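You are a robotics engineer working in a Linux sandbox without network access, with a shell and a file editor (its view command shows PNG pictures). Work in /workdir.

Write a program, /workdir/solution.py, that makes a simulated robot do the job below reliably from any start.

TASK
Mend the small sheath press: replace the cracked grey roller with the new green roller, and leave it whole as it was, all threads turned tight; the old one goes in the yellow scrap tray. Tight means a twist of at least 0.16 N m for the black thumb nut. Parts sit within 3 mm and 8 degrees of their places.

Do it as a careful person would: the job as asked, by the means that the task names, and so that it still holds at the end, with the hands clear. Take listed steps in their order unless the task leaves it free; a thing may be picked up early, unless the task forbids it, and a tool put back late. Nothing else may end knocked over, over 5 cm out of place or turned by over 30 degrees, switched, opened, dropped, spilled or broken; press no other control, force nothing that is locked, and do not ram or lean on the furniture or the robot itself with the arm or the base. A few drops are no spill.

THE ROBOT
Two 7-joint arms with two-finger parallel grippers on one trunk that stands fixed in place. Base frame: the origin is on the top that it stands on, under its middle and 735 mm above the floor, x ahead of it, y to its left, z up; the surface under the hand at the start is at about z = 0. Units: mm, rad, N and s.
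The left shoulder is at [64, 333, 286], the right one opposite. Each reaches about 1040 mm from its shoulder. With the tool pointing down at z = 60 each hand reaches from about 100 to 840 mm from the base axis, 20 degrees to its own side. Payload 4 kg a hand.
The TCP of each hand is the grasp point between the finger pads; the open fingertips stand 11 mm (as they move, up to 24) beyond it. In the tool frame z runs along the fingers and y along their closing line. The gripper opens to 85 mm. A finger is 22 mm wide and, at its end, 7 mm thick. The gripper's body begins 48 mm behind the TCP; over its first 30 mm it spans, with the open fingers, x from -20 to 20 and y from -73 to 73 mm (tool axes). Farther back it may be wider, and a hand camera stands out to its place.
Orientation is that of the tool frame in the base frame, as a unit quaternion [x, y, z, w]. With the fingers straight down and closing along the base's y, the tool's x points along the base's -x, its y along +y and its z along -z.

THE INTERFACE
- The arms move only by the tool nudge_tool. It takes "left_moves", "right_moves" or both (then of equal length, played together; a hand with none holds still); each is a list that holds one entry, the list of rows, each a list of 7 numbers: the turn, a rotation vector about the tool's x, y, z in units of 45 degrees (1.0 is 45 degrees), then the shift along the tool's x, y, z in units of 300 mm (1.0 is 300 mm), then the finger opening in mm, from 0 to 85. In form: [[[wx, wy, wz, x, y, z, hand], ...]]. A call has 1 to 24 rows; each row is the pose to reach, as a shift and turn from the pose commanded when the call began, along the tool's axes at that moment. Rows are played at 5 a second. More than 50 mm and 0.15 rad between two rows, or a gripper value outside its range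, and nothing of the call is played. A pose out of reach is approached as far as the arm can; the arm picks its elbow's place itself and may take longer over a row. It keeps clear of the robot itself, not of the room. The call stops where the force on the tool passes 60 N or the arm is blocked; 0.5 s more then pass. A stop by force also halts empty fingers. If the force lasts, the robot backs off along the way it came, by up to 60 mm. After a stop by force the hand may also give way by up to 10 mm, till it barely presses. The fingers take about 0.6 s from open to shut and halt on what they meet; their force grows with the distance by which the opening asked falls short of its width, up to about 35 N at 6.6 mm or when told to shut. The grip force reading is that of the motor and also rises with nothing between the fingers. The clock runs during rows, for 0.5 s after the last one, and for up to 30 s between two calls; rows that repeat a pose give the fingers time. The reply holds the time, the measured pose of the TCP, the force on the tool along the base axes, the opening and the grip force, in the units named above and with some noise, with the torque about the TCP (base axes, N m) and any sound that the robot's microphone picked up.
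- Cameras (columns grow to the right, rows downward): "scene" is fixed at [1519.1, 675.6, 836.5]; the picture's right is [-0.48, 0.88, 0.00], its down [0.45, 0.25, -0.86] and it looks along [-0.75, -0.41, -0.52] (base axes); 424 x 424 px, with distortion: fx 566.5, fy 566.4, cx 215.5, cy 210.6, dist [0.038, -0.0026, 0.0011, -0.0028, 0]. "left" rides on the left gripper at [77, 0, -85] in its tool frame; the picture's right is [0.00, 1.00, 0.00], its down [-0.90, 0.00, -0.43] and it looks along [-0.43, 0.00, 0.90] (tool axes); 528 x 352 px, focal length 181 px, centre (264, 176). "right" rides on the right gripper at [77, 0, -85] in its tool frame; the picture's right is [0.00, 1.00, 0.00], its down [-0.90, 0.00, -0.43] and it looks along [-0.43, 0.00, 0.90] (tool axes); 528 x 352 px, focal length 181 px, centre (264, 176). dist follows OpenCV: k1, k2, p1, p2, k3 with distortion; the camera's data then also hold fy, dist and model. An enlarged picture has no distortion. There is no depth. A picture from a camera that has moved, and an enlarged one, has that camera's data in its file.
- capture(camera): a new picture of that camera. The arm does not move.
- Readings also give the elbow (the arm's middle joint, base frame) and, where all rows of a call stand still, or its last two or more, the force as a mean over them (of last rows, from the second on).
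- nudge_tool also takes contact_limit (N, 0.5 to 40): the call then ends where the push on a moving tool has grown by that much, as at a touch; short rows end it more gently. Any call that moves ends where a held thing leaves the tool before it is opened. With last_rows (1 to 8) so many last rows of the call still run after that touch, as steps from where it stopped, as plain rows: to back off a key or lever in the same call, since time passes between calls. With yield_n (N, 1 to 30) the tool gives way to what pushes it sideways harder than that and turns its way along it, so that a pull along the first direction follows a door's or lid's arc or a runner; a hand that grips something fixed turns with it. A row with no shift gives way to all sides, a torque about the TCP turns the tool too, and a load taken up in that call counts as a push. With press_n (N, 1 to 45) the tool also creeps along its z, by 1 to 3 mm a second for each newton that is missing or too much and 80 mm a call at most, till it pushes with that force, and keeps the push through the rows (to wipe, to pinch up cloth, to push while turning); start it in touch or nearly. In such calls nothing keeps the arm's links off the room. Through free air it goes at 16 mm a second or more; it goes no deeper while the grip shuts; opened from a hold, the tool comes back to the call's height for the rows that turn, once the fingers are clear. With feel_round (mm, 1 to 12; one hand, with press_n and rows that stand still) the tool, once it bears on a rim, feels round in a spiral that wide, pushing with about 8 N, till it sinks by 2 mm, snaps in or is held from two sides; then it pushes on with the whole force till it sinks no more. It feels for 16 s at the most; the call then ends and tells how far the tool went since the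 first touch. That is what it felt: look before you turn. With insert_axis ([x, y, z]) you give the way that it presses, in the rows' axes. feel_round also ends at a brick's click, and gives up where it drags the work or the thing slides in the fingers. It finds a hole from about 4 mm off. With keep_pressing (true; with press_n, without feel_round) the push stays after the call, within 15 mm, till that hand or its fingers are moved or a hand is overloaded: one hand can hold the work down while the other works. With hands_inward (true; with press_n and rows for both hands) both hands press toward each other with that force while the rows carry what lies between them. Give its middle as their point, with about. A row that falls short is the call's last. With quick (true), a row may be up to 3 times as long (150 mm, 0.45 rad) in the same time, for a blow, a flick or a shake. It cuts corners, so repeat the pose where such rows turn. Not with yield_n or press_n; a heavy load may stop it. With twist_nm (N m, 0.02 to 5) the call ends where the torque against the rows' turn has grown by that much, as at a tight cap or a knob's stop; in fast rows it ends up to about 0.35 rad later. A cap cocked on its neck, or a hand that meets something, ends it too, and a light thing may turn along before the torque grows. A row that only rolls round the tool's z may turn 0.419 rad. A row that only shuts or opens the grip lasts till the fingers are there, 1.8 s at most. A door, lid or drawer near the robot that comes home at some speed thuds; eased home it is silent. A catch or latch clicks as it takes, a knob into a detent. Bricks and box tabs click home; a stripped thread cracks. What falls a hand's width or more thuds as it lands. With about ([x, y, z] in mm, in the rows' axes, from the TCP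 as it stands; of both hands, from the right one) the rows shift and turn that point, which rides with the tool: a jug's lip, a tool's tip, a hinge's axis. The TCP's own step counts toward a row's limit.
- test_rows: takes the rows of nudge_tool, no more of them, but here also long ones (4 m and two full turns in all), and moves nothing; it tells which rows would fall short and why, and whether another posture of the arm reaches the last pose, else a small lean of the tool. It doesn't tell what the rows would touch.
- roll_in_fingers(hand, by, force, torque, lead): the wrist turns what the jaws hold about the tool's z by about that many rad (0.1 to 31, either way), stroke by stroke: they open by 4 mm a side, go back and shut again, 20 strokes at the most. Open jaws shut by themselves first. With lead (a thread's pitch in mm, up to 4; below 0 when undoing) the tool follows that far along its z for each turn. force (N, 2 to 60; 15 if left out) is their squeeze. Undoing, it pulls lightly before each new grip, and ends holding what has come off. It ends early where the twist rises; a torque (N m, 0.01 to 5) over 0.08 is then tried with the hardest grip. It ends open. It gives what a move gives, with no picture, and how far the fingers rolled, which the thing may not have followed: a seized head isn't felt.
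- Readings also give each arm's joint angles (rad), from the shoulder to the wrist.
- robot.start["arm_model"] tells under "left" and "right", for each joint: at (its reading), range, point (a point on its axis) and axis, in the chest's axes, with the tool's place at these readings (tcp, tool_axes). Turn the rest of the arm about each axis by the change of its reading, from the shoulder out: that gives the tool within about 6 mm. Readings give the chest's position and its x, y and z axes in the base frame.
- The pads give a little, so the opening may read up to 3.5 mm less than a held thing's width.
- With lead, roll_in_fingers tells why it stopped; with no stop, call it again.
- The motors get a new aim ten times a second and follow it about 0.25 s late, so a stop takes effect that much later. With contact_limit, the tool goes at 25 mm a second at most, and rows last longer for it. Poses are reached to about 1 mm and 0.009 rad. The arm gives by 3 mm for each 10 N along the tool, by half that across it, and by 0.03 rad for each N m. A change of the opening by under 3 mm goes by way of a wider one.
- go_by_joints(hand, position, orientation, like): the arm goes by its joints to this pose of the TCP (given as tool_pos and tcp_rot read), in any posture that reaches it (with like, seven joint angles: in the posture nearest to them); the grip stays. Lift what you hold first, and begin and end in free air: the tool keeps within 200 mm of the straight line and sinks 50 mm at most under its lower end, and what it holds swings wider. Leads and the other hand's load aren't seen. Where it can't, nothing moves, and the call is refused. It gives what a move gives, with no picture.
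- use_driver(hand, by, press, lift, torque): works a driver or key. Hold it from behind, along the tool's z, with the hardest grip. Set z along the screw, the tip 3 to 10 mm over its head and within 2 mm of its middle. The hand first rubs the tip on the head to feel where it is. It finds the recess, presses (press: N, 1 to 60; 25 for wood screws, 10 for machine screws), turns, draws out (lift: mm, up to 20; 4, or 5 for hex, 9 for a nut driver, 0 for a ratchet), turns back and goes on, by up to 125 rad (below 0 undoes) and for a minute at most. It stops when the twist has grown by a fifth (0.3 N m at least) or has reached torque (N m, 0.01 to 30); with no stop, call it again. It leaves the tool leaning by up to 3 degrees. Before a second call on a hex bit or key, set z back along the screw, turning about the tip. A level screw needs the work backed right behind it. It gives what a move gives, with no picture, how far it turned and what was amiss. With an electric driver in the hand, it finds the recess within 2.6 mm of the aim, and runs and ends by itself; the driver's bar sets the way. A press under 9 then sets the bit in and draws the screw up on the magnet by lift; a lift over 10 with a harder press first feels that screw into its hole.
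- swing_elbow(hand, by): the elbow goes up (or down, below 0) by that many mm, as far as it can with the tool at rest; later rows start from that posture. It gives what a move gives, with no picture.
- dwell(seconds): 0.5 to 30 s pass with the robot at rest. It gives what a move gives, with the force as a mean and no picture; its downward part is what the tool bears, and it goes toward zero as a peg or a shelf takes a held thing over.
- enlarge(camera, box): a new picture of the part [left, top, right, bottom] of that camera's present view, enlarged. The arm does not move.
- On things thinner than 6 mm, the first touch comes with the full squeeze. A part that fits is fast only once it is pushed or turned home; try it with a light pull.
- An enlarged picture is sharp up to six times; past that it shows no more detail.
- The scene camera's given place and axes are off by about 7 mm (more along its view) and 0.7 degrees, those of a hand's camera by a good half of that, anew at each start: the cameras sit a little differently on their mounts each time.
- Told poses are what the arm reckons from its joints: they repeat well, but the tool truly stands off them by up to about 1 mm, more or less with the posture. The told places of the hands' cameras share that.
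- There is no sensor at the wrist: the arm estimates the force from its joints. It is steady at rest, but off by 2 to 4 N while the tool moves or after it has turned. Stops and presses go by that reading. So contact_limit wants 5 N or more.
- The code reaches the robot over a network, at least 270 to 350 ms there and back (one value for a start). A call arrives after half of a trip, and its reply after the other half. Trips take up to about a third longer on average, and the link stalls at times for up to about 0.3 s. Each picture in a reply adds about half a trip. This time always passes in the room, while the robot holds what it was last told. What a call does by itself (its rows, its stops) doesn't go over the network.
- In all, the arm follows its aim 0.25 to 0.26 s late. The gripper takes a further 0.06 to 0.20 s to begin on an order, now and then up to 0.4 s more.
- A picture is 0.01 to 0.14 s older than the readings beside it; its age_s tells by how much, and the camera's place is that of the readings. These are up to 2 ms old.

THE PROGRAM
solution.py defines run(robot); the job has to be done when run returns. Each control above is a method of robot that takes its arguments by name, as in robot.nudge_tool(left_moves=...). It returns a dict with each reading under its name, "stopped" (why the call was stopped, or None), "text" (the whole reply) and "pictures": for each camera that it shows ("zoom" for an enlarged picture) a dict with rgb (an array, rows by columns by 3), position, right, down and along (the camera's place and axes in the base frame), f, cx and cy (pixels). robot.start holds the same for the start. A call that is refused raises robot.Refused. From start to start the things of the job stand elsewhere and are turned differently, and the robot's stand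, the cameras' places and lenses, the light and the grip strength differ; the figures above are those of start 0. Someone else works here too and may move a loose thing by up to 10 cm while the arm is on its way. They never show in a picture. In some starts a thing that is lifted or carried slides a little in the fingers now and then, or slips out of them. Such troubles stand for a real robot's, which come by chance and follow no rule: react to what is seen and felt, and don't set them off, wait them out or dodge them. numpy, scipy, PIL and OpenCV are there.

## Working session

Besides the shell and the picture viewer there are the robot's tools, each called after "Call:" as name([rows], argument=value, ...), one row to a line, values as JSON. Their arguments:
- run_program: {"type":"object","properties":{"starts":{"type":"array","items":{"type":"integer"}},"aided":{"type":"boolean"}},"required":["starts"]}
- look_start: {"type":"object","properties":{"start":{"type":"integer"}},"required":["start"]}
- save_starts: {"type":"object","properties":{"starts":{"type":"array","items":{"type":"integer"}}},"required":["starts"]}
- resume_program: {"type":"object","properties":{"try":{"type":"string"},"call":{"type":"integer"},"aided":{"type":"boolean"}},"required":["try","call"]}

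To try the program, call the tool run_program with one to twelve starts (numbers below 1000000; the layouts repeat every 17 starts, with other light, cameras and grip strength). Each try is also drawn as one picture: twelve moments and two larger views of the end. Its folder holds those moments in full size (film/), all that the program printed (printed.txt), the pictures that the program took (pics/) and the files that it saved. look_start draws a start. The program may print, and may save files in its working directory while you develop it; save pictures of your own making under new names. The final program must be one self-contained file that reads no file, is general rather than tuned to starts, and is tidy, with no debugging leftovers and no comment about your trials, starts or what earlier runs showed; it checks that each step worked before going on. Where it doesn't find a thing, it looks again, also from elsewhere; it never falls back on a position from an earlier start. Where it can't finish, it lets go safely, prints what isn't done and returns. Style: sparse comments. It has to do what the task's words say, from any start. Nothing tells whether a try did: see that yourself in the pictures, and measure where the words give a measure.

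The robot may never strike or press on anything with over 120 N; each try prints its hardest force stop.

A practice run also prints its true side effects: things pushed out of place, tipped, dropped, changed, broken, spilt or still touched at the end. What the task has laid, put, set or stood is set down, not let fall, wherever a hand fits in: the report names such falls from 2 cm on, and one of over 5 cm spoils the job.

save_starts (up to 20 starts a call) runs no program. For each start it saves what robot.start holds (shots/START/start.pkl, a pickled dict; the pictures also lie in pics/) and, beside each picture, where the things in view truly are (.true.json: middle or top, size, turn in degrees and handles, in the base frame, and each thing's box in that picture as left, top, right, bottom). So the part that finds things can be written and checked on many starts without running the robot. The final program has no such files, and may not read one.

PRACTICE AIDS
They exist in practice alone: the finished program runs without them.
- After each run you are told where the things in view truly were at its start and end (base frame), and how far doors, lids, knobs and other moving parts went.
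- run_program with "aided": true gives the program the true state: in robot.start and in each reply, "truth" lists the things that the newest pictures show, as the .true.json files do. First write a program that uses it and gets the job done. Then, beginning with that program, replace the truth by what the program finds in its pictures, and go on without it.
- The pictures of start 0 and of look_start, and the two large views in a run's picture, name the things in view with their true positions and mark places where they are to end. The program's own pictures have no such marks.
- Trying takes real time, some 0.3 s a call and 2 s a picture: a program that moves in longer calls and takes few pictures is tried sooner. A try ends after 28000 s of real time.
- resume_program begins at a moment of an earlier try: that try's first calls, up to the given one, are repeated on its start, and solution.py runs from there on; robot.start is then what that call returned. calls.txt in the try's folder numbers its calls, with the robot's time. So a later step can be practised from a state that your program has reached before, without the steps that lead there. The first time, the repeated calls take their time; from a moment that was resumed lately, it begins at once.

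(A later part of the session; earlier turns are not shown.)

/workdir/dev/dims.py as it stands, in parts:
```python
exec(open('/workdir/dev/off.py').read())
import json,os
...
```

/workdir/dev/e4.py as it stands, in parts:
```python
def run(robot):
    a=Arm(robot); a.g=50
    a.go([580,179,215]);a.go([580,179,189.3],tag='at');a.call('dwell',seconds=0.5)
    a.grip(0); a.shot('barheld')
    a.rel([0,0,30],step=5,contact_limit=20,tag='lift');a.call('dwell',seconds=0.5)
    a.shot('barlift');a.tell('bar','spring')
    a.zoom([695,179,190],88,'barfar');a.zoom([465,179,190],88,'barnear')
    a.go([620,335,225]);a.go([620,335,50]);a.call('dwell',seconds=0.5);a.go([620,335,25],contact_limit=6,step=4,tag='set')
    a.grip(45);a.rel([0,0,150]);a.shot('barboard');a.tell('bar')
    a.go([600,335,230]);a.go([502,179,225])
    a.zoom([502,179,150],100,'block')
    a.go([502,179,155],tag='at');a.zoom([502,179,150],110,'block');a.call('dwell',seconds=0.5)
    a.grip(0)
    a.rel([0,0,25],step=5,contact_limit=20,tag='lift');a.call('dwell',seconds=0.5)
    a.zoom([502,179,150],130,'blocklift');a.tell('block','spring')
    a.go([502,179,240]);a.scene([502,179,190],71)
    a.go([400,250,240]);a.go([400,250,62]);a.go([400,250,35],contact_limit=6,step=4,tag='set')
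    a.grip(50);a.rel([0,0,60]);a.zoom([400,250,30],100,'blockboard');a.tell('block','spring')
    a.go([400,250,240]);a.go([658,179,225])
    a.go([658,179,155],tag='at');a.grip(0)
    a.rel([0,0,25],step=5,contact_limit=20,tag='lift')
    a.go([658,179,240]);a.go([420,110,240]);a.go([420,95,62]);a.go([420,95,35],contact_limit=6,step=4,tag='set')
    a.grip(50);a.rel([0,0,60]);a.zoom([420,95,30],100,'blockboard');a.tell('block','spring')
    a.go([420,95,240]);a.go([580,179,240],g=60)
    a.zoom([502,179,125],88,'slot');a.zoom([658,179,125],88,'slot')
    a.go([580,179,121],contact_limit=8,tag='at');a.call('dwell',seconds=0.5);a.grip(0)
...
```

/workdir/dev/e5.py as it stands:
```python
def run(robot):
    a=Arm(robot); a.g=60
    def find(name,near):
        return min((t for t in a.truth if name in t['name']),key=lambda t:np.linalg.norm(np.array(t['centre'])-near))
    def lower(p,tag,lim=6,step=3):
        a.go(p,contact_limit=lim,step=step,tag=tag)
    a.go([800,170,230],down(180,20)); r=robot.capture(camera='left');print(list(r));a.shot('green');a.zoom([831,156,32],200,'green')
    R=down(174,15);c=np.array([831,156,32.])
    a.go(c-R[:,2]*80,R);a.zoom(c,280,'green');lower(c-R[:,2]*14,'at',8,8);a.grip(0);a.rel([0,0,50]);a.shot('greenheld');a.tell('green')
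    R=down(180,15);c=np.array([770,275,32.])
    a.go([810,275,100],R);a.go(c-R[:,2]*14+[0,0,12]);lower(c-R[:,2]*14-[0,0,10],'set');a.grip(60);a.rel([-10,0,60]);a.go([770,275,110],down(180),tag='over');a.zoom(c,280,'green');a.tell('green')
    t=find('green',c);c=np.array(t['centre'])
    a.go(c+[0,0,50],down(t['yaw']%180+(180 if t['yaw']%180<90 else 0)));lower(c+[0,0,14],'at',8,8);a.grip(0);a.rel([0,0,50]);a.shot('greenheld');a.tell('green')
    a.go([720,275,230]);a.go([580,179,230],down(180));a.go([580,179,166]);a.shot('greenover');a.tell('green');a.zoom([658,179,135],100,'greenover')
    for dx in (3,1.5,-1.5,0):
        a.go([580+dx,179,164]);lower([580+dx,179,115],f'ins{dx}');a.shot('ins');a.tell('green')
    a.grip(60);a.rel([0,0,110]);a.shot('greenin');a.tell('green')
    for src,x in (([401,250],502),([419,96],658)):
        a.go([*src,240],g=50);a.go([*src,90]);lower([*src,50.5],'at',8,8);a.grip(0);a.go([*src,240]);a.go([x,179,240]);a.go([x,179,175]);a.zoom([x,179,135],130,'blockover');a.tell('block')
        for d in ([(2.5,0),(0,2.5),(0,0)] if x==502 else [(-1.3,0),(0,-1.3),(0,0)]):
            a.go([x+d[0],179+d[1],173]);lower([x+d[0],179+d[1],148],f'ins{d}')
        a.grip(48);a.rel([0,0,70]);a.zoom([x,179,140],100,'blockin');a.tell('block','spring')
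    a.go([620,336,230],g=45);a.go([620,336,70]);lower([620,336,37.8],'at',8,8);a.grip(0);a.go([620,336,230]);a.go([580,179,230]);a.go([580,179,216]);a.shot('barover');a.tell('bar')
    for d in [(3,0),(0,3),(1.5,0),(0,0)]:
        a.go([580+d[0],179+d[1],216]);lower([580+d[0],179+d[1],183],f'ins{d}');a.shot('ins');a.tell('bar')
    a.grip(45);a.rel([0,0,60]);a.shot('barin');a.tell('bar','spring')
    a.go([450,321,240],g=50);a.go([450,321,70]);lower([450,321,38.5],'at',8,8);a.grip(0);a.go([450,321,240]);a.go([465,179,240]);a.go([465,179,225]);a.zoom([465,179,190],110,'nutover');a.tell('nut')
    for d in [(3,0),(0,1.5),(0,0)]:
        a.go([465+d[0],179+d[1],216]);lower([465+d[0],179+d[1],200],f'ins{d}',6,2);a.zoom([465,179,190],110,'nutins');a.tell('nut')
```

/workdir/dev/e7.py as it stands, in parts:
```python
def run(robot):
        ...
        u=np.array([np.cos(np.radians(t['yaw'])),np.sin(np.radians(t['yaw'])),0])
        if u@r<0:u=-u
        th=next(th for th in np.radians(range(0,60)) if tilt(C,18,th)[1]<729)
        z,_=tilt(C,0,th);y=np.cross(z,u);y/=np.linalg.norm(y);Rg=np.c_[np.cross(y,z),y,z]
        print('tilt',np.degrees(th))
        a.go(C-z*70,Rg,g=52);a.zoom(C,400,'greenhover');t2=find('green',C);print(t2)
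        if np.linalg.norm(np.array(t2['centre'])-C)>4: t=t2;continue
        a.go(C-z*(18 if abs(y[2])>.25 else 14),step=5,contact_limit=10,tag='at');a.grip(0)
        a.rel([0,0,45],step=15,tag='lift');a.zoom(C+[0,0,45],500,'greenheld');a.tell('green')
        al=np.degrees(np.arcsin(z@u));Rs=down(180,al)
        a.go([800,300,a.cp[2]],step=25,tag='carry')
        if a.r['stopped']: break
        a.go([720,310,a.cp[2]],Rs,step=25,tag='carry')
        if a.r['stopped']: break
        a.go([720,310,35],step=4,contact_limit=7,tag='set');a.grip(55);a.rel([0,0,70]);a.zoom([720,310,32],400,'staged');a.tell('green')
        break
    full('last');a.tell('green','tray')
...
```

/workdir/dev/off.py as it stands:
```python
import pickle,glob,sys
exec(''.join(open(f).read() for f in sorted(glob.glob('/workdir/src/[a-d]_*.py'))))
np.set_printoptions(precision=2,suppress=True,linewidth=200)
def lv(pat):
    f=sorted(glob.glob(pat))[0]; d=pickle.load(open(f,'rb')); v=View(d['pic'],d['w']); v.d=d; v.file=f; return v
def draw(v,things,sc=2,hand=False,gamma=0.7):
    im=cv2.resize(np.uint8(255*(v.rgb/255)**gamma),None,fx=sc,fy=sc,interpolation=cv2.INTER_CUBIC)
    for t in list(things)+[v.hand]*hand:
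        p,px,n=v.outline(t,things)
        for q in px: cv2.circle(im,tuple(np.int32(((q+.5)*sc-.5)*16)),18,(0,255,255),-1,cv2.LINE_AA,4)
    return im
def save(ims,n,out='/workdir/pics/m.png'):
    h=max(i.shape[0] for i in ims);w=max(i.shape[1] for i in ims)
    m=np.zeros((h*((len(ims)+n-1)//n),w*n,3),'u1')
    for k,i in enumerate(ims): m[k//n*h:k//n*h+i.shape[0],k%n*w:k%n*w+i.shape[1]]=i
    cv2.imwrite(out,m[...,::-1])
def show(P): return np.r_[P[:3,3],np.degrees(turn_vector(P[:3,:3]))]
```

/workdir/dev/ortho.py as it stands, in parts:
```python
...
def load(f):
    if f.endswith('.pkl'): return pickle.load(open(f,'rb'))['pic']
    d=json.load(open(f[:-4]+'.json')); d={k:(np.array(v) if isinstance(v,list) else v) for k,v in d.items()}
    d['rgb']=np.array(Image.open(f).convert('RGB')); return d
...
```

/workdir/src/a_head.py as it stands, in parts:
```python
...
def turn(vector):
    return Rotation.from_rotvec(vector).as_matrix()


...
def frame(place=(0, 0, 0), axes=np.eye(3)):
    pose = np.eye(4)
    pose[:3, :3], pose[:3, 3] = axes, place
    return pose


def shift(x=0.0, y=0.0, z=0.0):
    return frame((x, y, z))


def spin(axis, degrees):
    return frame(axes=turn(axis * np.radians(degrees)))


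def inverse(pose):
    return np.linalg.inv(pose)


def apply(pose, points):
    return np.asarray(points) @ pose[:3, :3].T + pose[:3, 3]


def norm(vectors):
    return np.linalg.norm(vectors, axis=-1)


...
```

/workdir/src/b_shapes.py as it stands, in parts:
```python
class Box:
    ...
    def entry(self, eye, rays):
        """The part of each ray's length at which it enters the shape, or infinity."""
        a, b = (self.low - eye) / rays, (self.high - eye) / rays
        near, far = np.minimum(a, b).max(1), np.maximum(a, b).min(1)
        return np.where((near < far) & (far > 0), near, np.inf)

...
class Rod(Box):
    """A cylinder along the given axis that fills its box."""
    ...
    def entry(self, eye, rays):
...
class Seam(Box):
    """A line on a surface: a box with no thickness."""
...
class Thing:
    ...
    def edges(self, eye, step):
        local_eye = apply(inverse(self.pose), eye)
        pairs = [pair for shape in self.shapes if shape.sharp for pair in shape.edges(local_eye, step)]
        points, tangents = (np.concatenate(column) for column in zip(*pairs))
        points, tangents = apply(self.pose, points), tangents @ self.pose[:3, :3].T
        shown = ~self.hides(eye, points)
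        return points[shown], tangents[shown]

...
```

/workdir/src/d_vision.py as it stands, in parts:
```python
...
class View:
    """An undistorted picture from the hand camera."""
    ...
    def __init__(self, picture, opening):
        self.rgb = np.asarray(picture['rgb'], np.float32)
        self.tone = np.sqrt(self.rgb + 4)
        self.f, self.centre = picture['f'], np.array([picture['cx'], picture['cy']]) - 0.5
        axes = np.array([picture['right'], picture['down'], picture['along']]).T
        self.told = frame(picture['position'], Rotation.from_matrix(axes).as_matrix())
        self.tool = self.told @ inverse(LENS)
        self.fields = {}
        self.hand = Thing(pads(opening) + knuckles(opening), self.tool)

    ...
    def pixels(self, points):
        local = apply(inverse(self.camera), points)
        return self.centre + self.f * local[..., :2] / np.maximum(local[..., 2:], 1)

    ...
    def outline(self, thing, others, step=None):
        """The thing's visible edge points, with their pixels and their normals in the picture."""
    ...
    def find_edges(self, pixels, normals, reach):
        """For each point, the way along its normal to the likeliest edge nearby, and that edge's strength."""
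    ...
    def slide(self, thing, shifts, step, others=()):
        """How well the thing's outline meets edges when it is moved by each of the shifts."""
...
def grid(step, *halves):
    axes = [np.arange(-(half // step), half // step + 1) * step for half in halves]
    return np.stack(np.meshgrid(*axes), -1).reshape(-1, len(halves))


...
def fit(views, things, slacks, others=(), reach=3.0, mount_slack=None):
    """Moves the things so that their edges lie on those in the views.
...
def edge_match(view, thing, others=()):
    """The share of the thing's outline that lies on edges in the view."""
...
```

```bash
cd /workdir; cat > src/c_models.py <<'E'

def sides(*span):
    return [np.multiply(span, sign) for sign in (-1, 1)]


def about(half):
    return -half, half


# The press's frame has its origin on the work board, x along the rollers and the feed table towards +y.
STUD_X, SLOT_X = 115, 78
PRESS = (
    [Box(x, y, (12, 118), 'blue') for x in sides(72.2, 83.8) for y in sides(12, 31.8)]
    + [Box(x, y, (102, 118), 'blue') for x in sides(84.2, 104.2) for y in sides(22.3, 31.8)]
    + [Box(x, about(31.8), (102, 118), 'blue') for x in sides(104.2, 125.8)]
    + [Box(about(109), about(49.8), (0, 12), 'blue'), Box(about(71), (24, 74), (75, 76), 'steel')]
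    + [Rod(2, 4, (118, 172), at=(x, 0, 0), bevel=1) for x in about(STUD_X)]
    + [Rod(0, 20, about(65), 'steel', at=(0, 0, 56), bevel=1.5)]
)
NUT = [Rod(2, 14.6, (-3, 8), 'black', bore=4), Rod(2, 9, (-8, -3), sharp=False)]
BAR = [Box(about(132), about(13), about(4.9), 'steel')] + [Rod(2, 5.2, about(4.9), at=(x, 0, 0)) for x in about(STUD_X)]
BLOCK = (
    [Box(x, about(16), (5, 26), 'brass') for x in sides(6.8, 10.6)]
    + [Box(about(10.6), about(10.4), (0, 26), 'brass'), Rod(2, 3.5, (26, 42.5), 'brass')]
)
SPRING = [Rod(2, 10.6, about(10), 'red', bore=5, bevel=1)]


def roller(colour):
    return [Rod(0, 20, about(65), colour, bevel=1.5), Rod(0, 13, about(71.2)), Rod(0, 10, about(83.5))]


def fingertip(opening):
    return np.interp(opening, [0, 20, 30, 45, 60, 72, 85], [23.7, 23.8, 23.4, 21.6, 18.7, 15.5, 10.9])


def hand_shapes(opening):
    half, tip = opening / 2, fingertip(opening)
    return (
        [Box(about(11), y, (tip - 37.3, tip), sharp=False) for y in sides(half, half + 6.6)]
        + [Box(about(7.5), y, (tip - 37.3, tip - 4), sharp=False) for y in sides(half + 6.6, half + 14)]
        + [Box(about(14), y, (-48, tip - 36), sharp=False) for y in sides(half + 3, half + 31)]
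        + [Box(about(20), about(73), (-80, -48), sharp=False), Box(about(38), about(45), (-300, -60), sharp=False)]
    )


def pad_seams(opening):
    half, tip = opening / 2, fingertip(opening)
    seams = []
    for sign in (-1, 1):
        inner, rubber, outer = sign * (half + np.array([0, 1.6, 6.6]))
        seams += [Seam((x, x), (y, y), (tip - 37.3, tip - 5)) for x, y in ((11, rubber), (11, outer), (-10.9, inner))]
        seams += [Seam(about(7), (inner, inner), (tip, tip)), Seam((11, 11), (rubber, outer), (tip - 37.3, tip - 37.3))]
    return seams

E
cat > dev/dims2.py <<'E'
exec(open('/workdir/dev/off.py').read())
import json,os
fs=[]
for f in sorted(glob.glob('runs/004_start0/v00[1-3]*')):
    d=pickle.load(open(f,'rb')); v=View(d['pic'],d['w']); v.hand=Thing(pad_seams(d['w']),v.tool); fs.append(v)
sh=grid(1.5,12,12,12)
View.mount=frame(-sh[sum(v.slide(v.hand,sh@v.told[:3,:3].T,1.5) for v in fs).argmax()])
fit(fs,[],[],reach=1.5,mount_slack=[3,3,3,.3,.3,.3]); print(show(View.mount))
P=shift(580,178.2,12);press=Thing(PRESS,P)
es=[lv(f) for f in sorted(glob.glob('runs/007_start0/*empty*'))]
fit(es+fs,[press],[[3,3,2,.01,.01,1]],reach=2,mount_slack=[1,1,1,.4,.4,.4]);print(show(View.mount),show(press.pose))
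pickle.dump(View.mount,open('dev/mount0.pkl','wb'))
D=dict(kx0=6.8,kx1=10.6,ky=16,kz0=5,kz1=26,wy=10.4,pr=3.5,pz=42.5,sr=10.6,sz=10,sb=5,rx=65,rr=20,cr=13,cx=71.2,jr=10,jx=83.5,hr=5.2)
def build(D):
    g=type('G',(),D)
    return dict(block=[Box(x,about(g.ky),(g.kz0,g.kz1)) for x in sides(g.kx0,g.kx1)]+[Box(about(g.kx1),about(g.wy),(0,g.kz1)),Rod(2,g.pr,(26,g.pz))],
      spring=[Rod(2,g.sr,(-10,g.sz),bore=g.sb,bevel=1)],roller=[Rod(0,g.rr,about(g.rx),bevel=1.5),Rod(0,g.cr,about(g.cx)),Rod(0,g.jr,about(g.jx))],
      bar=[Box(about(132),about(13),about(4.9))]+[Rod(2,g.hr,about(4.9),at=(x,0,0)) for x in about(STUD_X)])
M=build(D)
items=[];ims=[]
for f in sorted(glob.glob('runs/00[789]_start0/vl*.pkl')):
    tag=f.split('_')[-1][:-4]
    if tag not in('block','blocklift','blockboard','blockover','blockin','green','greenheld','greenover','barboard','barlift','barover'): continue
    v=lv(f); kind='block' if 'block' in tag else 'bar' if 'bar' in tag else 'roller'
    name={'block':'block','bar':'bar','roller':'green'}[kind]
    c=[t for t in v.d['truth'] if name in t['name']]
    if not c: continue
    t=min(c,key=lambda t:norm(v.pixels(np.array(t['centre']))-[264,176]))
    T=shift(*t['centre'])@shift(0,-.7,0)@spin(Z,(t['yaw']+90)%180-90)
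    if kind=='block':
        a=Thing(M['block'],T@shift(z=-21.2),'block');b=Thing(M['spring'],a.pose@shift(z=36),'spring');L=[a,b];sl=[[1.5,1.5,.5,4,1,3],[2,2,.7,4,2,0]]
    else: L=[Thing(M[kind],T,kind)];sl=[[2,2,.5,0.01,1,1]]
    fit([v],L,sl,[press],reach=2)
    print(f[5:8],f[-20:],t['centre'],t['tilt'],show(L[0].pose),'hand',apply(inverse(v.tool),L[0].place),[round(edge_match(v,x,L+[press]),2) for x in L])
    items.append((v,L));ims.append(draw(v,L+[press],1))
save(ims,4)
for k in D:
    r=np.arange(-4,4.1)*.3
    def score(D):
        M=build(D);tot=0
        for v,L in items:
            N=[Thing(M[t.name],t.pose) for t in L]
            if {'k':'block','w':'block','p':'block','s':'block','h':'bar'}.get(k[0],'roller')!=L[0].name: continue
            for t in N:
                p,px,n=v.outline(t,N+[press],step=1)
                off,st=v.find_edges(px,n,1.5); tot+=np.sum(st*np.exp(-.5*(off/1.3)**2)-.3)
        return tot
    v=np.array([score({**D,k:D[k]+x}) for x in r]);i=v.argmax();b=r[i]
    if 0<i<len(r)-1: b+=(r[1]-r[0])*.5*(v[i+1]-v[i-1])/(2*v[i]-v[i-1]-v[i+1])
    print(k,D[k],'->',round(D[k]+b,2),int(v.max()-np.median(v)),end=' | ')
E
sed -i 's/Thing(pads(opening) + knuckles(opening), self.tool)/Thing(hand_shapes(opening), self.tool)/' src/d_vision.py
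python3 - <<'E'
s=open('/workdir/src/b_shapes.py').read()
s=s.replace("""        points, tangents = (np.concatenate(column) for column in zip(*pairs))
""","""        points, tangents = (np.concatenate(column) for column in zip((np.empty((0, 3)),) * 2, *pairs))
""")
open('/workdir/src/b_shapes.py','w').write(s)
E
python3 dev/dims2.py
```

```text
[-0.76 -1.74  1.63  0.09 -0.07 -0.3 ]
[-0.74 -1.28  1.56  0.37 -0.15 -0.48] [580.6  177.75  11.37  -0.     0.     0.11]
007 t0/vl002_barlift.pkl [580.0, 180.0, 199.0] 1 [580.   179.75 199.     0.     0.04  -0.01] hand [ 0.41 -0.24 20.02] [np.float64(0.91)]
007 0/vl005_barboard.pkl [620.0, 336.0, 17.0] 0 [620.39 335.02  17.02   0.    -0.07   0.14] hand [  0.63   0.02 170.97] [np.float64(0.81)]
007 art0/vl006_block.pkl [502.0, 180.0, 138.0] 3 [502.87 178.08 116.74  -2.7   -0.7    0.05] hand [  1.31   1.41 108.18] [np.float64(0.74), np.float64(0.69)]
007 art0/vl007_block.pkl [502.0, 180.0, 138.0] 3 [501.83 178.01 116.56  -2.79   0.97   0.08] hand [ 0.52  1.64 38.2 ] [np.float64(0.74), np.float64(0.66)]
007 /vl008_blocklift.pkl [502.0, 180.0, 163.0] 3 [502.03 178.89 141.57  -2.05  -0.32  -0.08] hand [ 0.61  0.59 38.18] [np.float64(0.65), np.float64(0.76)]
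007 vl010_blockboard.pkl [401.0, 250.0, 33.0] 0 [401.21 248.99  11.43   0.09  -0.42   0.31] hand [ 1.39  1.31 98.95] [np.float64(0.65), np.float64(0.7)]
007 vl011_blockboard.pkl [419.0, 96.0, 33.0] 0 [419.37  94.58  11.41   0.2   -0.56   0.08] hand [ 0.23  0.35 98.46] [np.float64(0.66), np.float64(0.68)]
008 art0/vl001_green.pkl [831.0, 156.0, 32.0] 0 [832.21 154.82  31.97   0.    -0.06  -6.38] hand [-37.32  14.66 198.1 ] [np.float64(0.87)]
008 art0/vl002_green.pkl [831.0, 156.0, 32.0] 0 [832.26 154.78  31.96   0.02  -0.29  -6.48] hand [-37.27  14.58 198.12] [np.float64(0.83)]
008 art0/vl003_green.pkl [831.0, 156.0, 32.0] 0 [832.18 155.12  31.91  -0.     0.01  -6.4 ] hand [ 1.72  0.18 80.07] [np.float64(0.79)]
008 /vl004_greenheld.pkl [831.0, 157.0, 83.0] 1 [831.58 155.92  82.71   0.    -0.02  -6.3 ] hand [ 1.28 -0.04 13.81] [np.float64(0.89)]
008 art0/vl005_green.pkl [771.0, 274.0, 32.0] 1 [771.62 273.58  31.7    0.    -0.49  -0.54] hand [ 1.05  2.33 77.95] [np.float64(0.79)]
008 /vl006_greenheld.pkl [771.0, 275.0, 81.0] 1 [770.91 274.51  80.74   0.    -0.31  -0.78] hand [ 0.58 -0.06 14.36] [np.float64(0.84)]
008 /vl007_greenover.pkl [581.0, 180.0, 152.0] 1 [581.06 179.17 151.93  -0.    -0.33   0.32] hand [ 0.7   0.01 13.75] [np.float64(0.82)]
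008 /vl008_greenover.pkl [581.0, 180.0, 152.0] 1 [581.06 179.38 151.84   0.     0.19   0.28] hand [ 0.71 -0.18 14.06] [np.float64(0.75)]
008 /vl014_blockover.pkl [501.0, 180.0, 159.0] 0 [501.11 179.38 137.63   0.17  -0.35  -0.36] hand [-0.37 -0.34 38.7 ] [np.float64(0.62), np.float64(0.7)]
008 t0/vl015_blockin.pkl [483.0, 173.0, 138.0] 58 [483.01 172.52 116.79   0.69   0.1    0.23] hand [-17.63   6.49 121.67] [np.float64(0.19), np.float64(0.22)]
008 /vl016_blockover.pkl [658.0, 180.0, 158.0] 0 [658.07 178.99 136.56  -0.88  -0.12   0.27] hand [ 0.06  0.03 38.09] [np.float64(0.63), np.float64(0.76)]
008 t0/vl017_blockin.pkl [657.0, 180.0, 138.0] 6 [657.82 178.39 116.74  -3.01  -0.68  -0.48] hand [ -0.06   0.12 121.31] [np.float64(0.65), np.float64(0.71)]
008 t0/vl018_barover.pkl [581.0, 180.0, 195.0] 0 [581.   179.27 195.05  -0.     0.19  -0.03] hand [ 1.14 -0.18 20.35] [np.float64(0.92)]
009 t0/vl005_blockin.pkl [502.0, 180.0, 138.0] 6 [502.64 177.13 116.55  -4.9    0.59  -0.05] hand [ -2.22  -5.37 106.18] [np.float64(0.73), np.float64(0.7)]
009 t0/vl009_blockin.pkl [661.0, 178.0, 140.0] 12 [659.25 178.02 118.95   2.07   0.03   0.04] hand [  1.97  -4.9  108.06] [np.float64(0.5), np.float64(0.47)]
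kx0 6.8 -> 7.2 56 | kx1 10.6 -> 10.59 491 | ky 16 -> 15.89 509 | kz0 5 -> 4.95 118 | kz1 26 -> 25.97 150 | wy 10.4 -> 10.22 19 | pr 3.5 -> 2.3 0 | pz 42.5 -> 41.3 0 | sr 10.6 -> 10.69 225 | sz 10 -> 10.1 98 | sb 5 -> 5.06 53 | rx 65 -> 65.62 90 | rr 20 -> 19.85 479 | cr 13 -> 13.0 60 | cx 71.2 -> 71.24 123 | jr 10 -> 9.81 103 | jx 83.5 -> 83.49 74 | hr 5.2 -> 4.26 3 | 
```

View /workdir/pics/m.png

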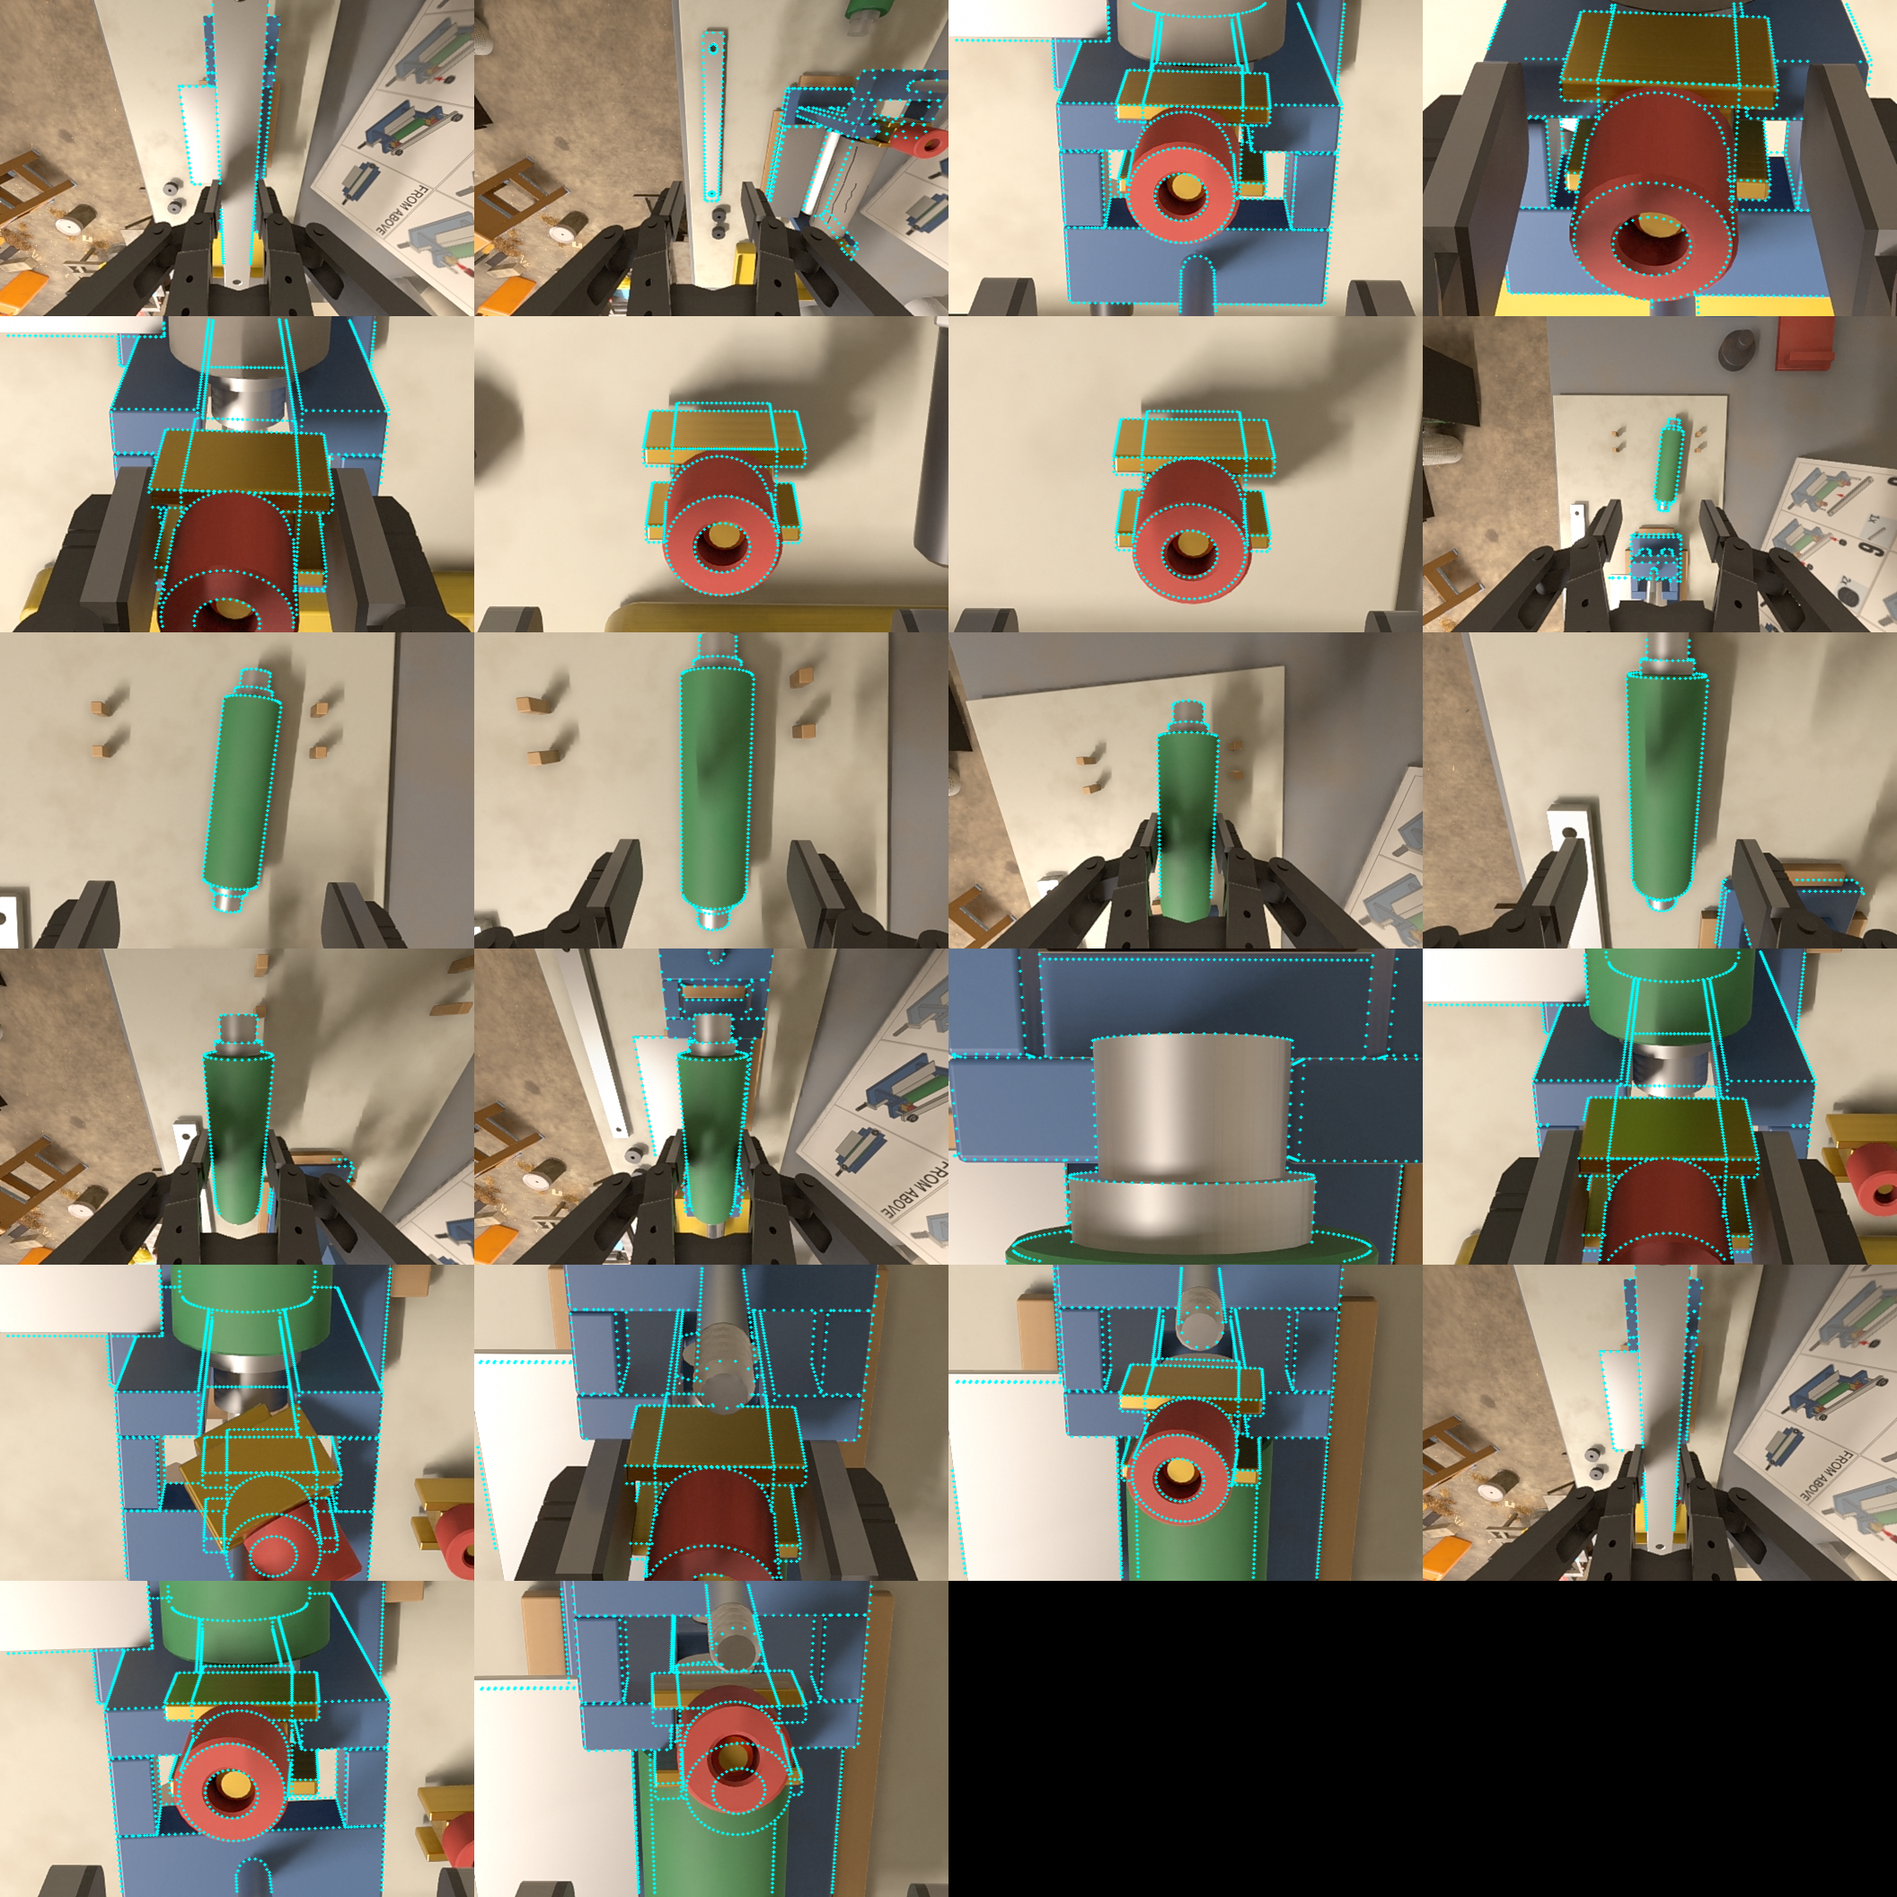

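```bash
cd /workdir; grep -n -A14 "^at .*\[450" runs/009_start0/printed.txt | cut -c1-330 | tail -13; echo; grep -E "roll_in|undo|truth" runs/004_start0/printed.txt runs/006_start0/printed.txt | cut -c16-330 | tail -22; python3 - <<'E'
from PIL import Image
import glob
fs=sorted(glob.glob('/workdir/runs/010_start3/film/*'))
print(fs[:3],Image.open(fs[0]).size)
m=Image.new('RGB',(1500,500))
for k,i in enumerate((4,6,8)):
    m.paste(Image.open(fs[i]).resize((500,500)),(500*k,0))
m.save('/workdir/pics/m.png')
E
```

```text
47-   truth [('mb nut', [465.0, 179.0, 208.0], 78.0, 5), ('mb nut', [399.0, 320.0, 20.0], 1.0, 0)]
48-ins(2, 1) 797.0 [467.5 179.7 209.6] [179.3  -1.6   2.6] F [0.2, -0.4, 0.4] Tz 0.16 w 29.5 34.2 q7 -0.408 stopped in row 6 (left hand): the force on the tool changed 
49-feel 809.7 [465.  178.1 206.2] [179.1  -1.5   2.2] F [0.1, -0.4, 1.3] Tz -0.24 w 29.2 33.9 q7 -0.417 stopped in row 2 (left hand): it sank and bears again, or is the left tool went since the first touch: [-2.3, -1.4, -3.2]
50-   truth [('mb nut', [465.0, 178.0, 190.0], 76.0, 0), ('mb nut', [399.0, 320.0, 20.0], 1.0, 0)]
51-ins(-1, -2) 814.9 [465.2 178.1 206.2] [179.2  -1.4   2.2] F [1.3, 0.4, 2.1] Tz -0.12 w 29.2 34.1 q7 -0.419 stopped in row 8 (left hand): the force on the tool changed 
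52-feel 832.3 [465.1 177.8 205.5] [176.7  -1.6   1.1] F [-0.8, 0.9, 7.0] Tz 0.08 w 28.8 33.2 q7 -0.394  the left tool went since the first touch: [0.2, -0.3, -0.6]
53-   truth [('mb nut', [465.0, 178.0, 190.0], 72.0, 0), ('mb nut', [399.0, 320.0, 20.0], 1.0, 0)]
54-roll_in_fingers 855.5 [465.7 177.4 204.4] [-2.9  1.8 -1.1] F [-1.5, 2.8, 3.4] Tz -0.59 w 43.9 0.0 q7 2.365  fingers rolled: 6.283 strokes: 3
55-   truth [('mb nut', [465.0, 178.0, 189.0], 72.0, 0), ('mb nut', [399.0, 320.0, 20.0], 1.0, 0)]
56-back 860.8 [465.5 176.9 205. ] [-78.4  -0.6  -1.6] F [-1.7, 1.2, 0.8] Tz -0.22 w 42.5 0.1 q7 -1.239 
57-do 864.4 [465.1 177.3 204.5] [-143.7   -1.7   -0.9] F [-0.3, -2.9, 0.4] Tz 0.19 w 30.1 34.9 q7 -0.614 stopped in row 4 (left hand): the torque grew by the amount 
58-   truth [('op bar', [579.0, 178.0, 170.0], -180.0, 2), ('mb nut', [465.0, 178.0, 188.0], 7.0, 0), ('mb nut', [399.0, 320.0, 20.0], 1.0, 0)]
59-back 868.8 [465.3 177.2 204.2] [-29.6   1.7  -0.6] F [-0.8, -0.4, 3.6] Tz -0.23 w 42.5 0.1 q7 -2.073 

/printed.txt:roll_in_fingers t 98.9 [465.4 178.5 201.5] [-0.92 -0.12 -0.46] F [-0.9, 2.5, 4.3] T [-1.12, -0.23, -0.2] w 44.8 0.0 q [1.169, 0.742, 1.4, 1.749, -0.766, 1.326, -2.728] None ['fingers rolled: -6.283', 'strokes: 4']
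/printed.txt:roll_in_fingers t 170.0 [465.8 178.2 204.4] [-1.26 -0.34  0.23] F [-0.7, 1.5, 2.7] T [-1.08, -0.1, -0.38] w 44.8 0.0 q [1.141, 0.651, 1.262, 1.74, -0.649, 1.243, -2.836] None ['fingers rolled: -12.566', 'strokes: 5']
/printed.txt:roll_in_fingers t 243.2 [465.3 178.4 207.4] [-2.06  0.24  0.45] F [-1.0, 3.0, 3.9] T [-1.08, -0.13, -0.35] w 44.8 0.0 q [1.134, 0.653, 1.262, 1.724, -0.646, 1.264, -2.826] None ['fingers rolled: -12.566', 'strokes: 5']
/printed.txt:roll_in_fingers t 281.6 [465.3 178.5 213. ] [17.95  0.19  0.26] F [0.2, 2.5, 2.7] T [-1.04, 0.21, -0.51] w 30.1 34.9 q [1.194, 0.815, 1.522, 1.719, -0.817, 1.436, -3.002] it has come off its thread and is still held ['fingers rolled: -6.632', 'strokes: 3', 'stopped: it has come off its thread and is s
/printed.txt:   truth [('mb nut', [695.0, 179.0, 182.0], -180.0, 0), ('mb nut', [399.0, 320.0, 20.0], 1.0, 0)]
/printed.txt:undo 315.6 [695.  178.4 200.4] [-26.7  -0.   -0.1] F [-3.8, 0.0, 3.3] Tz -0.52 w 28.8 35.2 q7 -2.58 
/printed.txt:undo 330.5 [695.7 178.6 201.9] [-10.8  -0.3  -0.3] F [0.6, -2.9, 2.4] Tz -0.6 w 30.1 34.5 q7 -2.819 
/printed.txt:undo 345.7 [695.7 178.5 203.3] [-9.2 -0.1 -0.2] F [0.2, -2.0, -0.2] Tz -0.57 w 29.5 34.6 q7 -2.85 
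/printed.txt:undo 361.7 [695.7 178.6 205.7] [-9.4 -0.1 -0.2] F [-0.5, -1.6, 4.4] Tz -0.67 w 29.2 34.5 q7 -2.848 
/printed.txt:undo 376.9 [696.  178.6 206.7] [-8.6 -0.1 -0.2] F [1.6, -1.0, 4.0] Tz -0.49 w 29.2 34.7 q7 -2.866 
/printed.txt:   truth [('mb nut', [695.0, 179.0, 188.0], 5.0, 0), ('mb nut', [399.0, 320.0, 20.0], 1.0, 0)]
/printed.txt:undo 392.5 [695.7 178.7 208.1] [-8.9 -0.1 -0.2] F [1.8, -1.3, 3.5] Tz -0.57 w 29.2 34.8 q7 -2.859 
/printed.txt:   truth [('mb nut', [695.0, 179.0, 189.0], -27.0, 0), ('mb nut', [399.0, 320.0, 20.0], 1.0, 0)]
/printed.txt:roll_in_fingers 410.8 [696.3 176.8 214.6] [-37.2  -0.   -0.1] F [0.4, 0.8, 3.4] Tz -0.42 w 29.2 34.6 q7 -2.738 it has come off its thread and is still held fingers rolled: -4.363 strokes: 2 stopped: it has come off its thread and is still held
/printed.txt:   truth [('mb nut', [696.0, 180.0, 221.0], 79.0, 0), ('mb nut', [399.0, 320.0, 20.0], 1.0, 0)]
/printed.txt:   truth [('mb nut', [450.0, 321.0, 20.0], 79.0, 0), ('mb nut', [399.0, 320.0, 20.0], 1.0, 0)]
['/workdir/runs/010_start3/film/00_0s.png', '/workdir/runs/010_start3/film/01_8s.png', '/workdir/runs/010_start3/film/02_20s.png'] (640, 400)
```

View /workdir/pics/m.png

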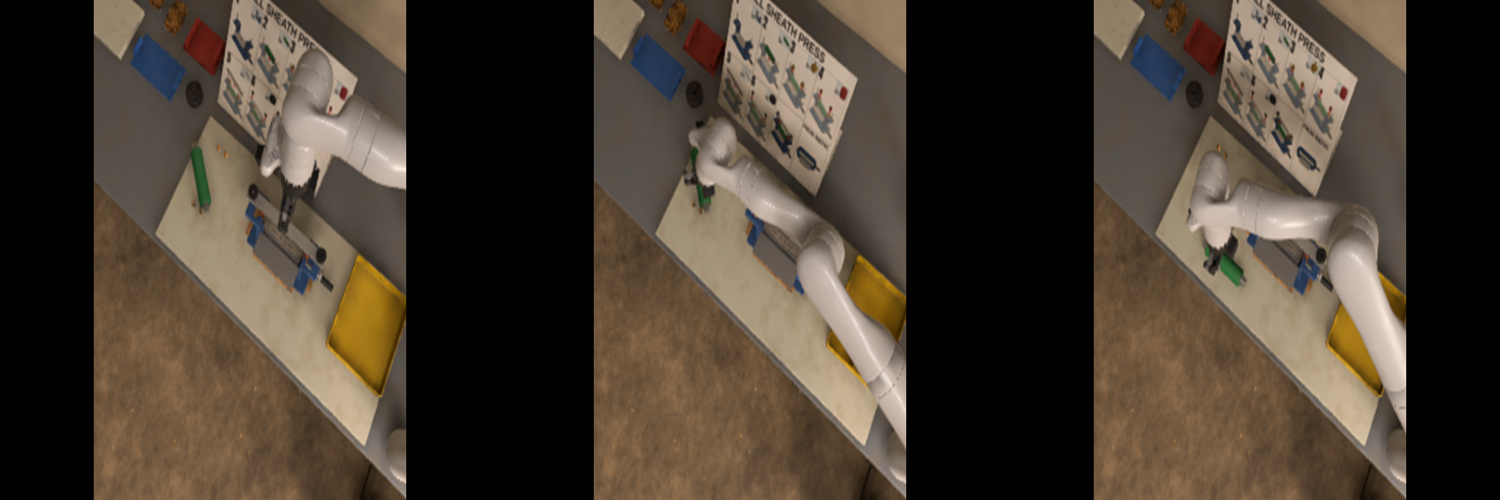

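```bash
cd /workdir; python3 - <<'E'
s=open('src/c_models.py').read()
s=s.replace("""    [Box(x, about(16), (5, 26), 'brass') for x in sides(6.8, 10.6)]
    + [Box(about(10.6), about(10.4), (0, 26), 'brass'), Rod(2, 3.5, (26, 42.5), 'brass')]""","""    [Box(x, about(15.9), (5, 26), 'brass') for x in sides(7.1, 10.6)]
    + [Box(about(7.1), about(10.2), (0, 26), 'brass'), Rod(2, 3.5, (26, 42.5), 'brass')]""")
s=s.replace("Rod(2, 10.6, about(10), 'red', bore=5, bevel=1)","Rod(2, 10.8, about(10), 'red', bore=5, bevel=1)")
s=s.replace("Rod(0, 20, about(65), colour, bevel=1.5), Rod(0, 13, about(71.2)), Rod(0, 10, about(83.5))","Rod(0, 19.9, about(66), colour, bevel=1.5), Rod(0, 13, about(71.2)), Rod(0, 9.9, about(83.5))")
s=s.replace("""

def roller(""","""TRAY = (
    [Box(about(92), about(107), (0, 4), 'yellow', sharp=False)]
    + [Box(x, about(110), (0, 30), 'yellow') for x in sides(92, 95)]
    + [Box(about(95), y, (0, 30), 'yellow') for y in sides(107, 110)]
)


def roller(""")
open('src/c_models.py','w').write(s)
E
cat > dev/t3.py <<'E'
exec(open('/workdir/dev/off.py').read())
MT={0:None,1:[0.07,4.6,-1.5,-0.43,0.11,0.01],2:[-1.87,-0.5,2.32,-0.28,0.2,-0.47],3:[-5.,0.52,8.06,0.15,-0.31,-0.33],4:[-2.14,3.71,2.16,0.09,0.08,0.07],5:[2.62,2.95,1.37,0.39,0.51,0.38],6:[8.97,0.75,-0.62,0.54,0.07,0.01]}
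def setm(s): View.mount=pickle.load(open('dev/mount0.pkl','rb')) if s==0 else frame(MT[s][:3],turn(np.radians(MT[s][3:])))
def things(v):
    P=shift(580,178.3,11.6);L=[Thing(PRESS,P),Thing([Box((-400,370),(-125,190),(-10,0),'board')],P),Thing([Box((-400,600),(-400,-150),(-20,-12),'table')],P)][:2]
    for t in v.d['truth']:
        if 'centre' not in t: continue
        T=shift(*t['centre'])@shift(0,-.7,0)@spin(Z,t['yaw']);n=t['name']
        for k,m,dz in(('green',roller('green'),0),('grey',roller('grey'),0),('nut',NUT,0),('bar',[Box(about(132),about(13),about(5),'bar')],0),('block',BLOCK,-21),('spring',SPRING,0),('tray',TRAY,-15)):
            if k in n: L.append(Thing(m,T@shift(z=dz)))
    return L
if __name__=='__main__':
  for s in range(7):
    setm(s);acc={};lum=[]
    for f in sorted(glob.glob(f'runs/010_start{s}/v*.pkl' if s else 'runs/00[78]_start0/vl*.pkl')):
        if 'finger' in f or 'scene' in f: continue
        v=lv(f);L=things(v)+[v.hand]
        px=grid(7,255,168)+[264,176]
        pts=apply(v.camera,np.c_[(px-v.centre)/v.f,np.ones(len(px))]*1000)
        cols=[sh.colour for t in L for sh in t.shapes]
        E=np.concatenate([t.entry(v.eye,pts) for t in L]);i=E.argmin(0);ok=np.isfinite(E.min(0))
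        for k in set(i[ok]):
            if cols[k]: acc.setdefault(cols[k],[]).append(v.rgb[px[ok&(i==k),1],px[ok&(i==k),0]])
        b=ok&(i==len(PRESS))
        if b.sum()>50: lum.append(int(np.median(v.rgb[px[b,1],px[b,0],1])))
    acc={k:np.concatenate(a) for k,a in acc.items()}
    w=np.median(acc['board'],0);print(s,'board',w,lum)
    for k in sorted(acc):
        c=np.log((acc[k]+4)/(w+4));f=np.c_[c[:,0]-c[:,1],c[:,2]-c[:,1],c[:,1]]
        if s in(0,1,4) : print('   ',k,*[np.percentile(f[:,j],[15,50,85]) for j in range(3)])
E
python3 dev/t3.py
```

```text
Traceback (most recent call last):
  File "/workdir/dev/t3.py", line 17, in <module>
    v=lv(f);L=things(v)+[v.hand]
              ~~~~~~^^^
  File "/workdir/dev/t3.py", line 8, in things
    T=shift(*t['centre'])@shift(0,-.7,0)@spin(Z,t['yaw']);n=t['name']
                                                ~^^^^^^^
KeyError: 'yaw'
```

```bash
cd /workdir; sed -i "s/if 'centre' not in t: continue/if 'yaw' not in t or 'centre' not in t: continue/" dev/t3.py; python3 dev/t3.py; python3 - <<'E'
import pickle,glob
n=set()
for f in glob.glob('/workdir/runs/010*/v*.pkl'):
    for t in pickle.load(open(f,'rb'))['truth']:
        if t['name'] not in n: n.add(t['name']); print(t) if 'yaw' not in t or 'board' in t['name'] or 'small' in t['name'] else 0
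E
```

```text
0 board [189. 169. 139.] [171, 175, 175, 152, 207, 248, 198, 193, 186, 189, 81, 121, 158, 165, 189, 193, 173, 161, 154, 178, 162, 167, 172, 164, 126, 139, 50, 121, 108, 116, 109, 151, 190, 184, 74, 71, 160, 165, 163, 160, 175, 169, 187, 180, 183, 185]
    bar [-0.02  0.    0.03] [0.   0.04 0.09] [-0.68 -0.21  0.13]
    black [0.01 0.04 0.16] [-0.15 -0.01  0.09] [-2.67 -1.82 -1.35]
    blue [-0.4  -0.33 -0.21] [0.34 0.46 0.5 ] [-1.63 -0.99 -0.54]
    board [-0.01 -0.    0.05] [-0.12 -0.    0.02] [-0.8   0.    0.18]
    brass [0.15 0.28 0.52] [-1.42 -1.06 -0.39] [-1.75 -1.14 -0.59]
    green [-0.76 -0.65 -0.53] [-0.55 -0.43 -0.33] [-1.28 -0.75 -0.34]
    grey [0.03 0.05 0.07] [-0.07  0.    0.02] [-1.16 -0.52 -0.28]
    red [0.89 1.08 1.21] [-0.24 -0.13  0.01] [-2.21 -1.79 -0.92]
    steel [-0.11 -0.03 -0.01] [0.08 0.1  0.15] [0.01 0.24 0.4 ]
    yellow [0.14 0.19 0.25] [-1.44 -1.1  -0.76] [-1.11 -0.66  0.01]
1 board [158. 145. 115.] [147, 169, 144, 173, 136, 149, 157, 159, 125, 139, 159, 139, 144, 125, 120, 108, 136, 173, 142, 107]
    bar [-0.02 -0.    0.03] [0.03 0.08 0.12] [-0.38 -0.06  0.17]
    black [-0.    0.01  0.04] [0.02 0.1  0.13] [-1.45 -1.2  -1.01]
    blue [-0.38 -0.29 -0.06] [0.21 0.44 0.52] [-1.45 -1.11 -0.6 ]
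    board [-0.01  0.    0.04] [-0.07  0.    0.04] [-0.48  0.    0.18]
    brass [0.02 0.2  0.44] [-1.02 -0.51  0.  ] [-1.9  -1.27 -0.43]
    green [-0.73 -0.66 -0.54] [-0.5  -0.4  -0.31] [-1.07 -0.69 -0.29]
    grey [0.03 0.04 0.06] [0.01 0.05 0.06] [-0.94 -0.52 -0.34]
    red [1.02 1.12 1.19] [-0.34 -0.14 -0.03] [-1.87 -1.63 -1.39]
    steel [-0.02 -0.01  0.02] [0.05 0.11 0.13] [-0.76  0.    0.31]
    yellow [0.16 0.17 0.21] [-1.28 -1.02 -0.8 ] [-0.76 -0.06  0.05]
2 board [167. 150. 124.] [167, 168, 157, 163, 148, 172, 164, 158, 88, 161, 145, 151, 150, 134, 120]
3 board [158. 142. 115.] [158, 179, 155, 166, 140, 167, 158, 158, 111, 160, 144, 132, 112, 131, 122, 115, 123, 169, 155, 116]
4 board [163. 147. 115.] [148, 174, 151, 161, 148, 159, 165, 154, 104, 161, 141, 145, 128, 138, 118]
    bar [-0.03 -0.02  0.02] [0.03 0.1  0.12] [-0.55 -0.01  0.2 ]
    black [-0.03  0.01  0.07] [-0.02  0.08  0.14] [-1.55 -1.33 -1.11]
    blue [-0.37 -0.29 -0.1 ] [0.22 0.43 0.51] [-1.55 -1.13 -0.57]
    board [-0.02 -0.    0.04] [-0.08  0.    0.04] [-0.54  0.    0.2 ]
    brass [-0.03  0.17  0.34] [-0.7  -0.21  0.12] [-1.63 -0.97  0.2 ]
    green [-0.83 -0.75 -0.66] [-0.48 -0.42 -0.36] [-0.67 -0.46 -0.33]
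    grey [-0.01  0.02  0.06] [-0.04  0.06  0.1 ] [-1.15 -0.41 -0.26]
    red [0.9 0.9 0.9] [0.03 0.03 0.03] [-1.03 -1.03 -1.03]
    steel [-0.04 -0.03 -0.01] [0.1  0.13 0.14] [-0.22  0.11  0.41]
    yellow [0.15 0.17 0.23] [-1.45 -1.06 -0.76] [-0.84 -0.1   0.03]
5 board [170. 153. 122.] [159, 162, 167, 173, 144, 165, 173, 161, 110, 157, 161, 162, 179, 118, 136, 110, 135, 156, 141, 114]
6 board [200. 180. 141.] [208, 203, 188, 220, 190, 200, 196, 183, 138, 192, 188, 153, 147, 149, 169, 154, 158, 208, 187, 137]
{'name': 'small sheath press crank', 'centre': [567.0, 178.0, 66.0], 'moves': 'turns', 'axis': [-1.0, 0.0, 0.0], 'pivot': [580.0, 179.0, 68.0], 'now': 16.1, 'shut_open': [0.0, 360.0]}
{'name': 'small sheath press', 'centre': [580.0, 191.0, 98.0], 'size': [252.0, 125.0, 172.0], 'yaw': -180.0, 'tilt': 0, 'foot_top_z': [12.0, 184.0]}
{'name': 'repair work board', 'centre': [565.0, 211.0, 17.0], 'size': [800.0, 335.0, 34.0], 'yaw': -180.0, 'tilt': 0, 'foot_top_z': [0.0, 34.0]}
```

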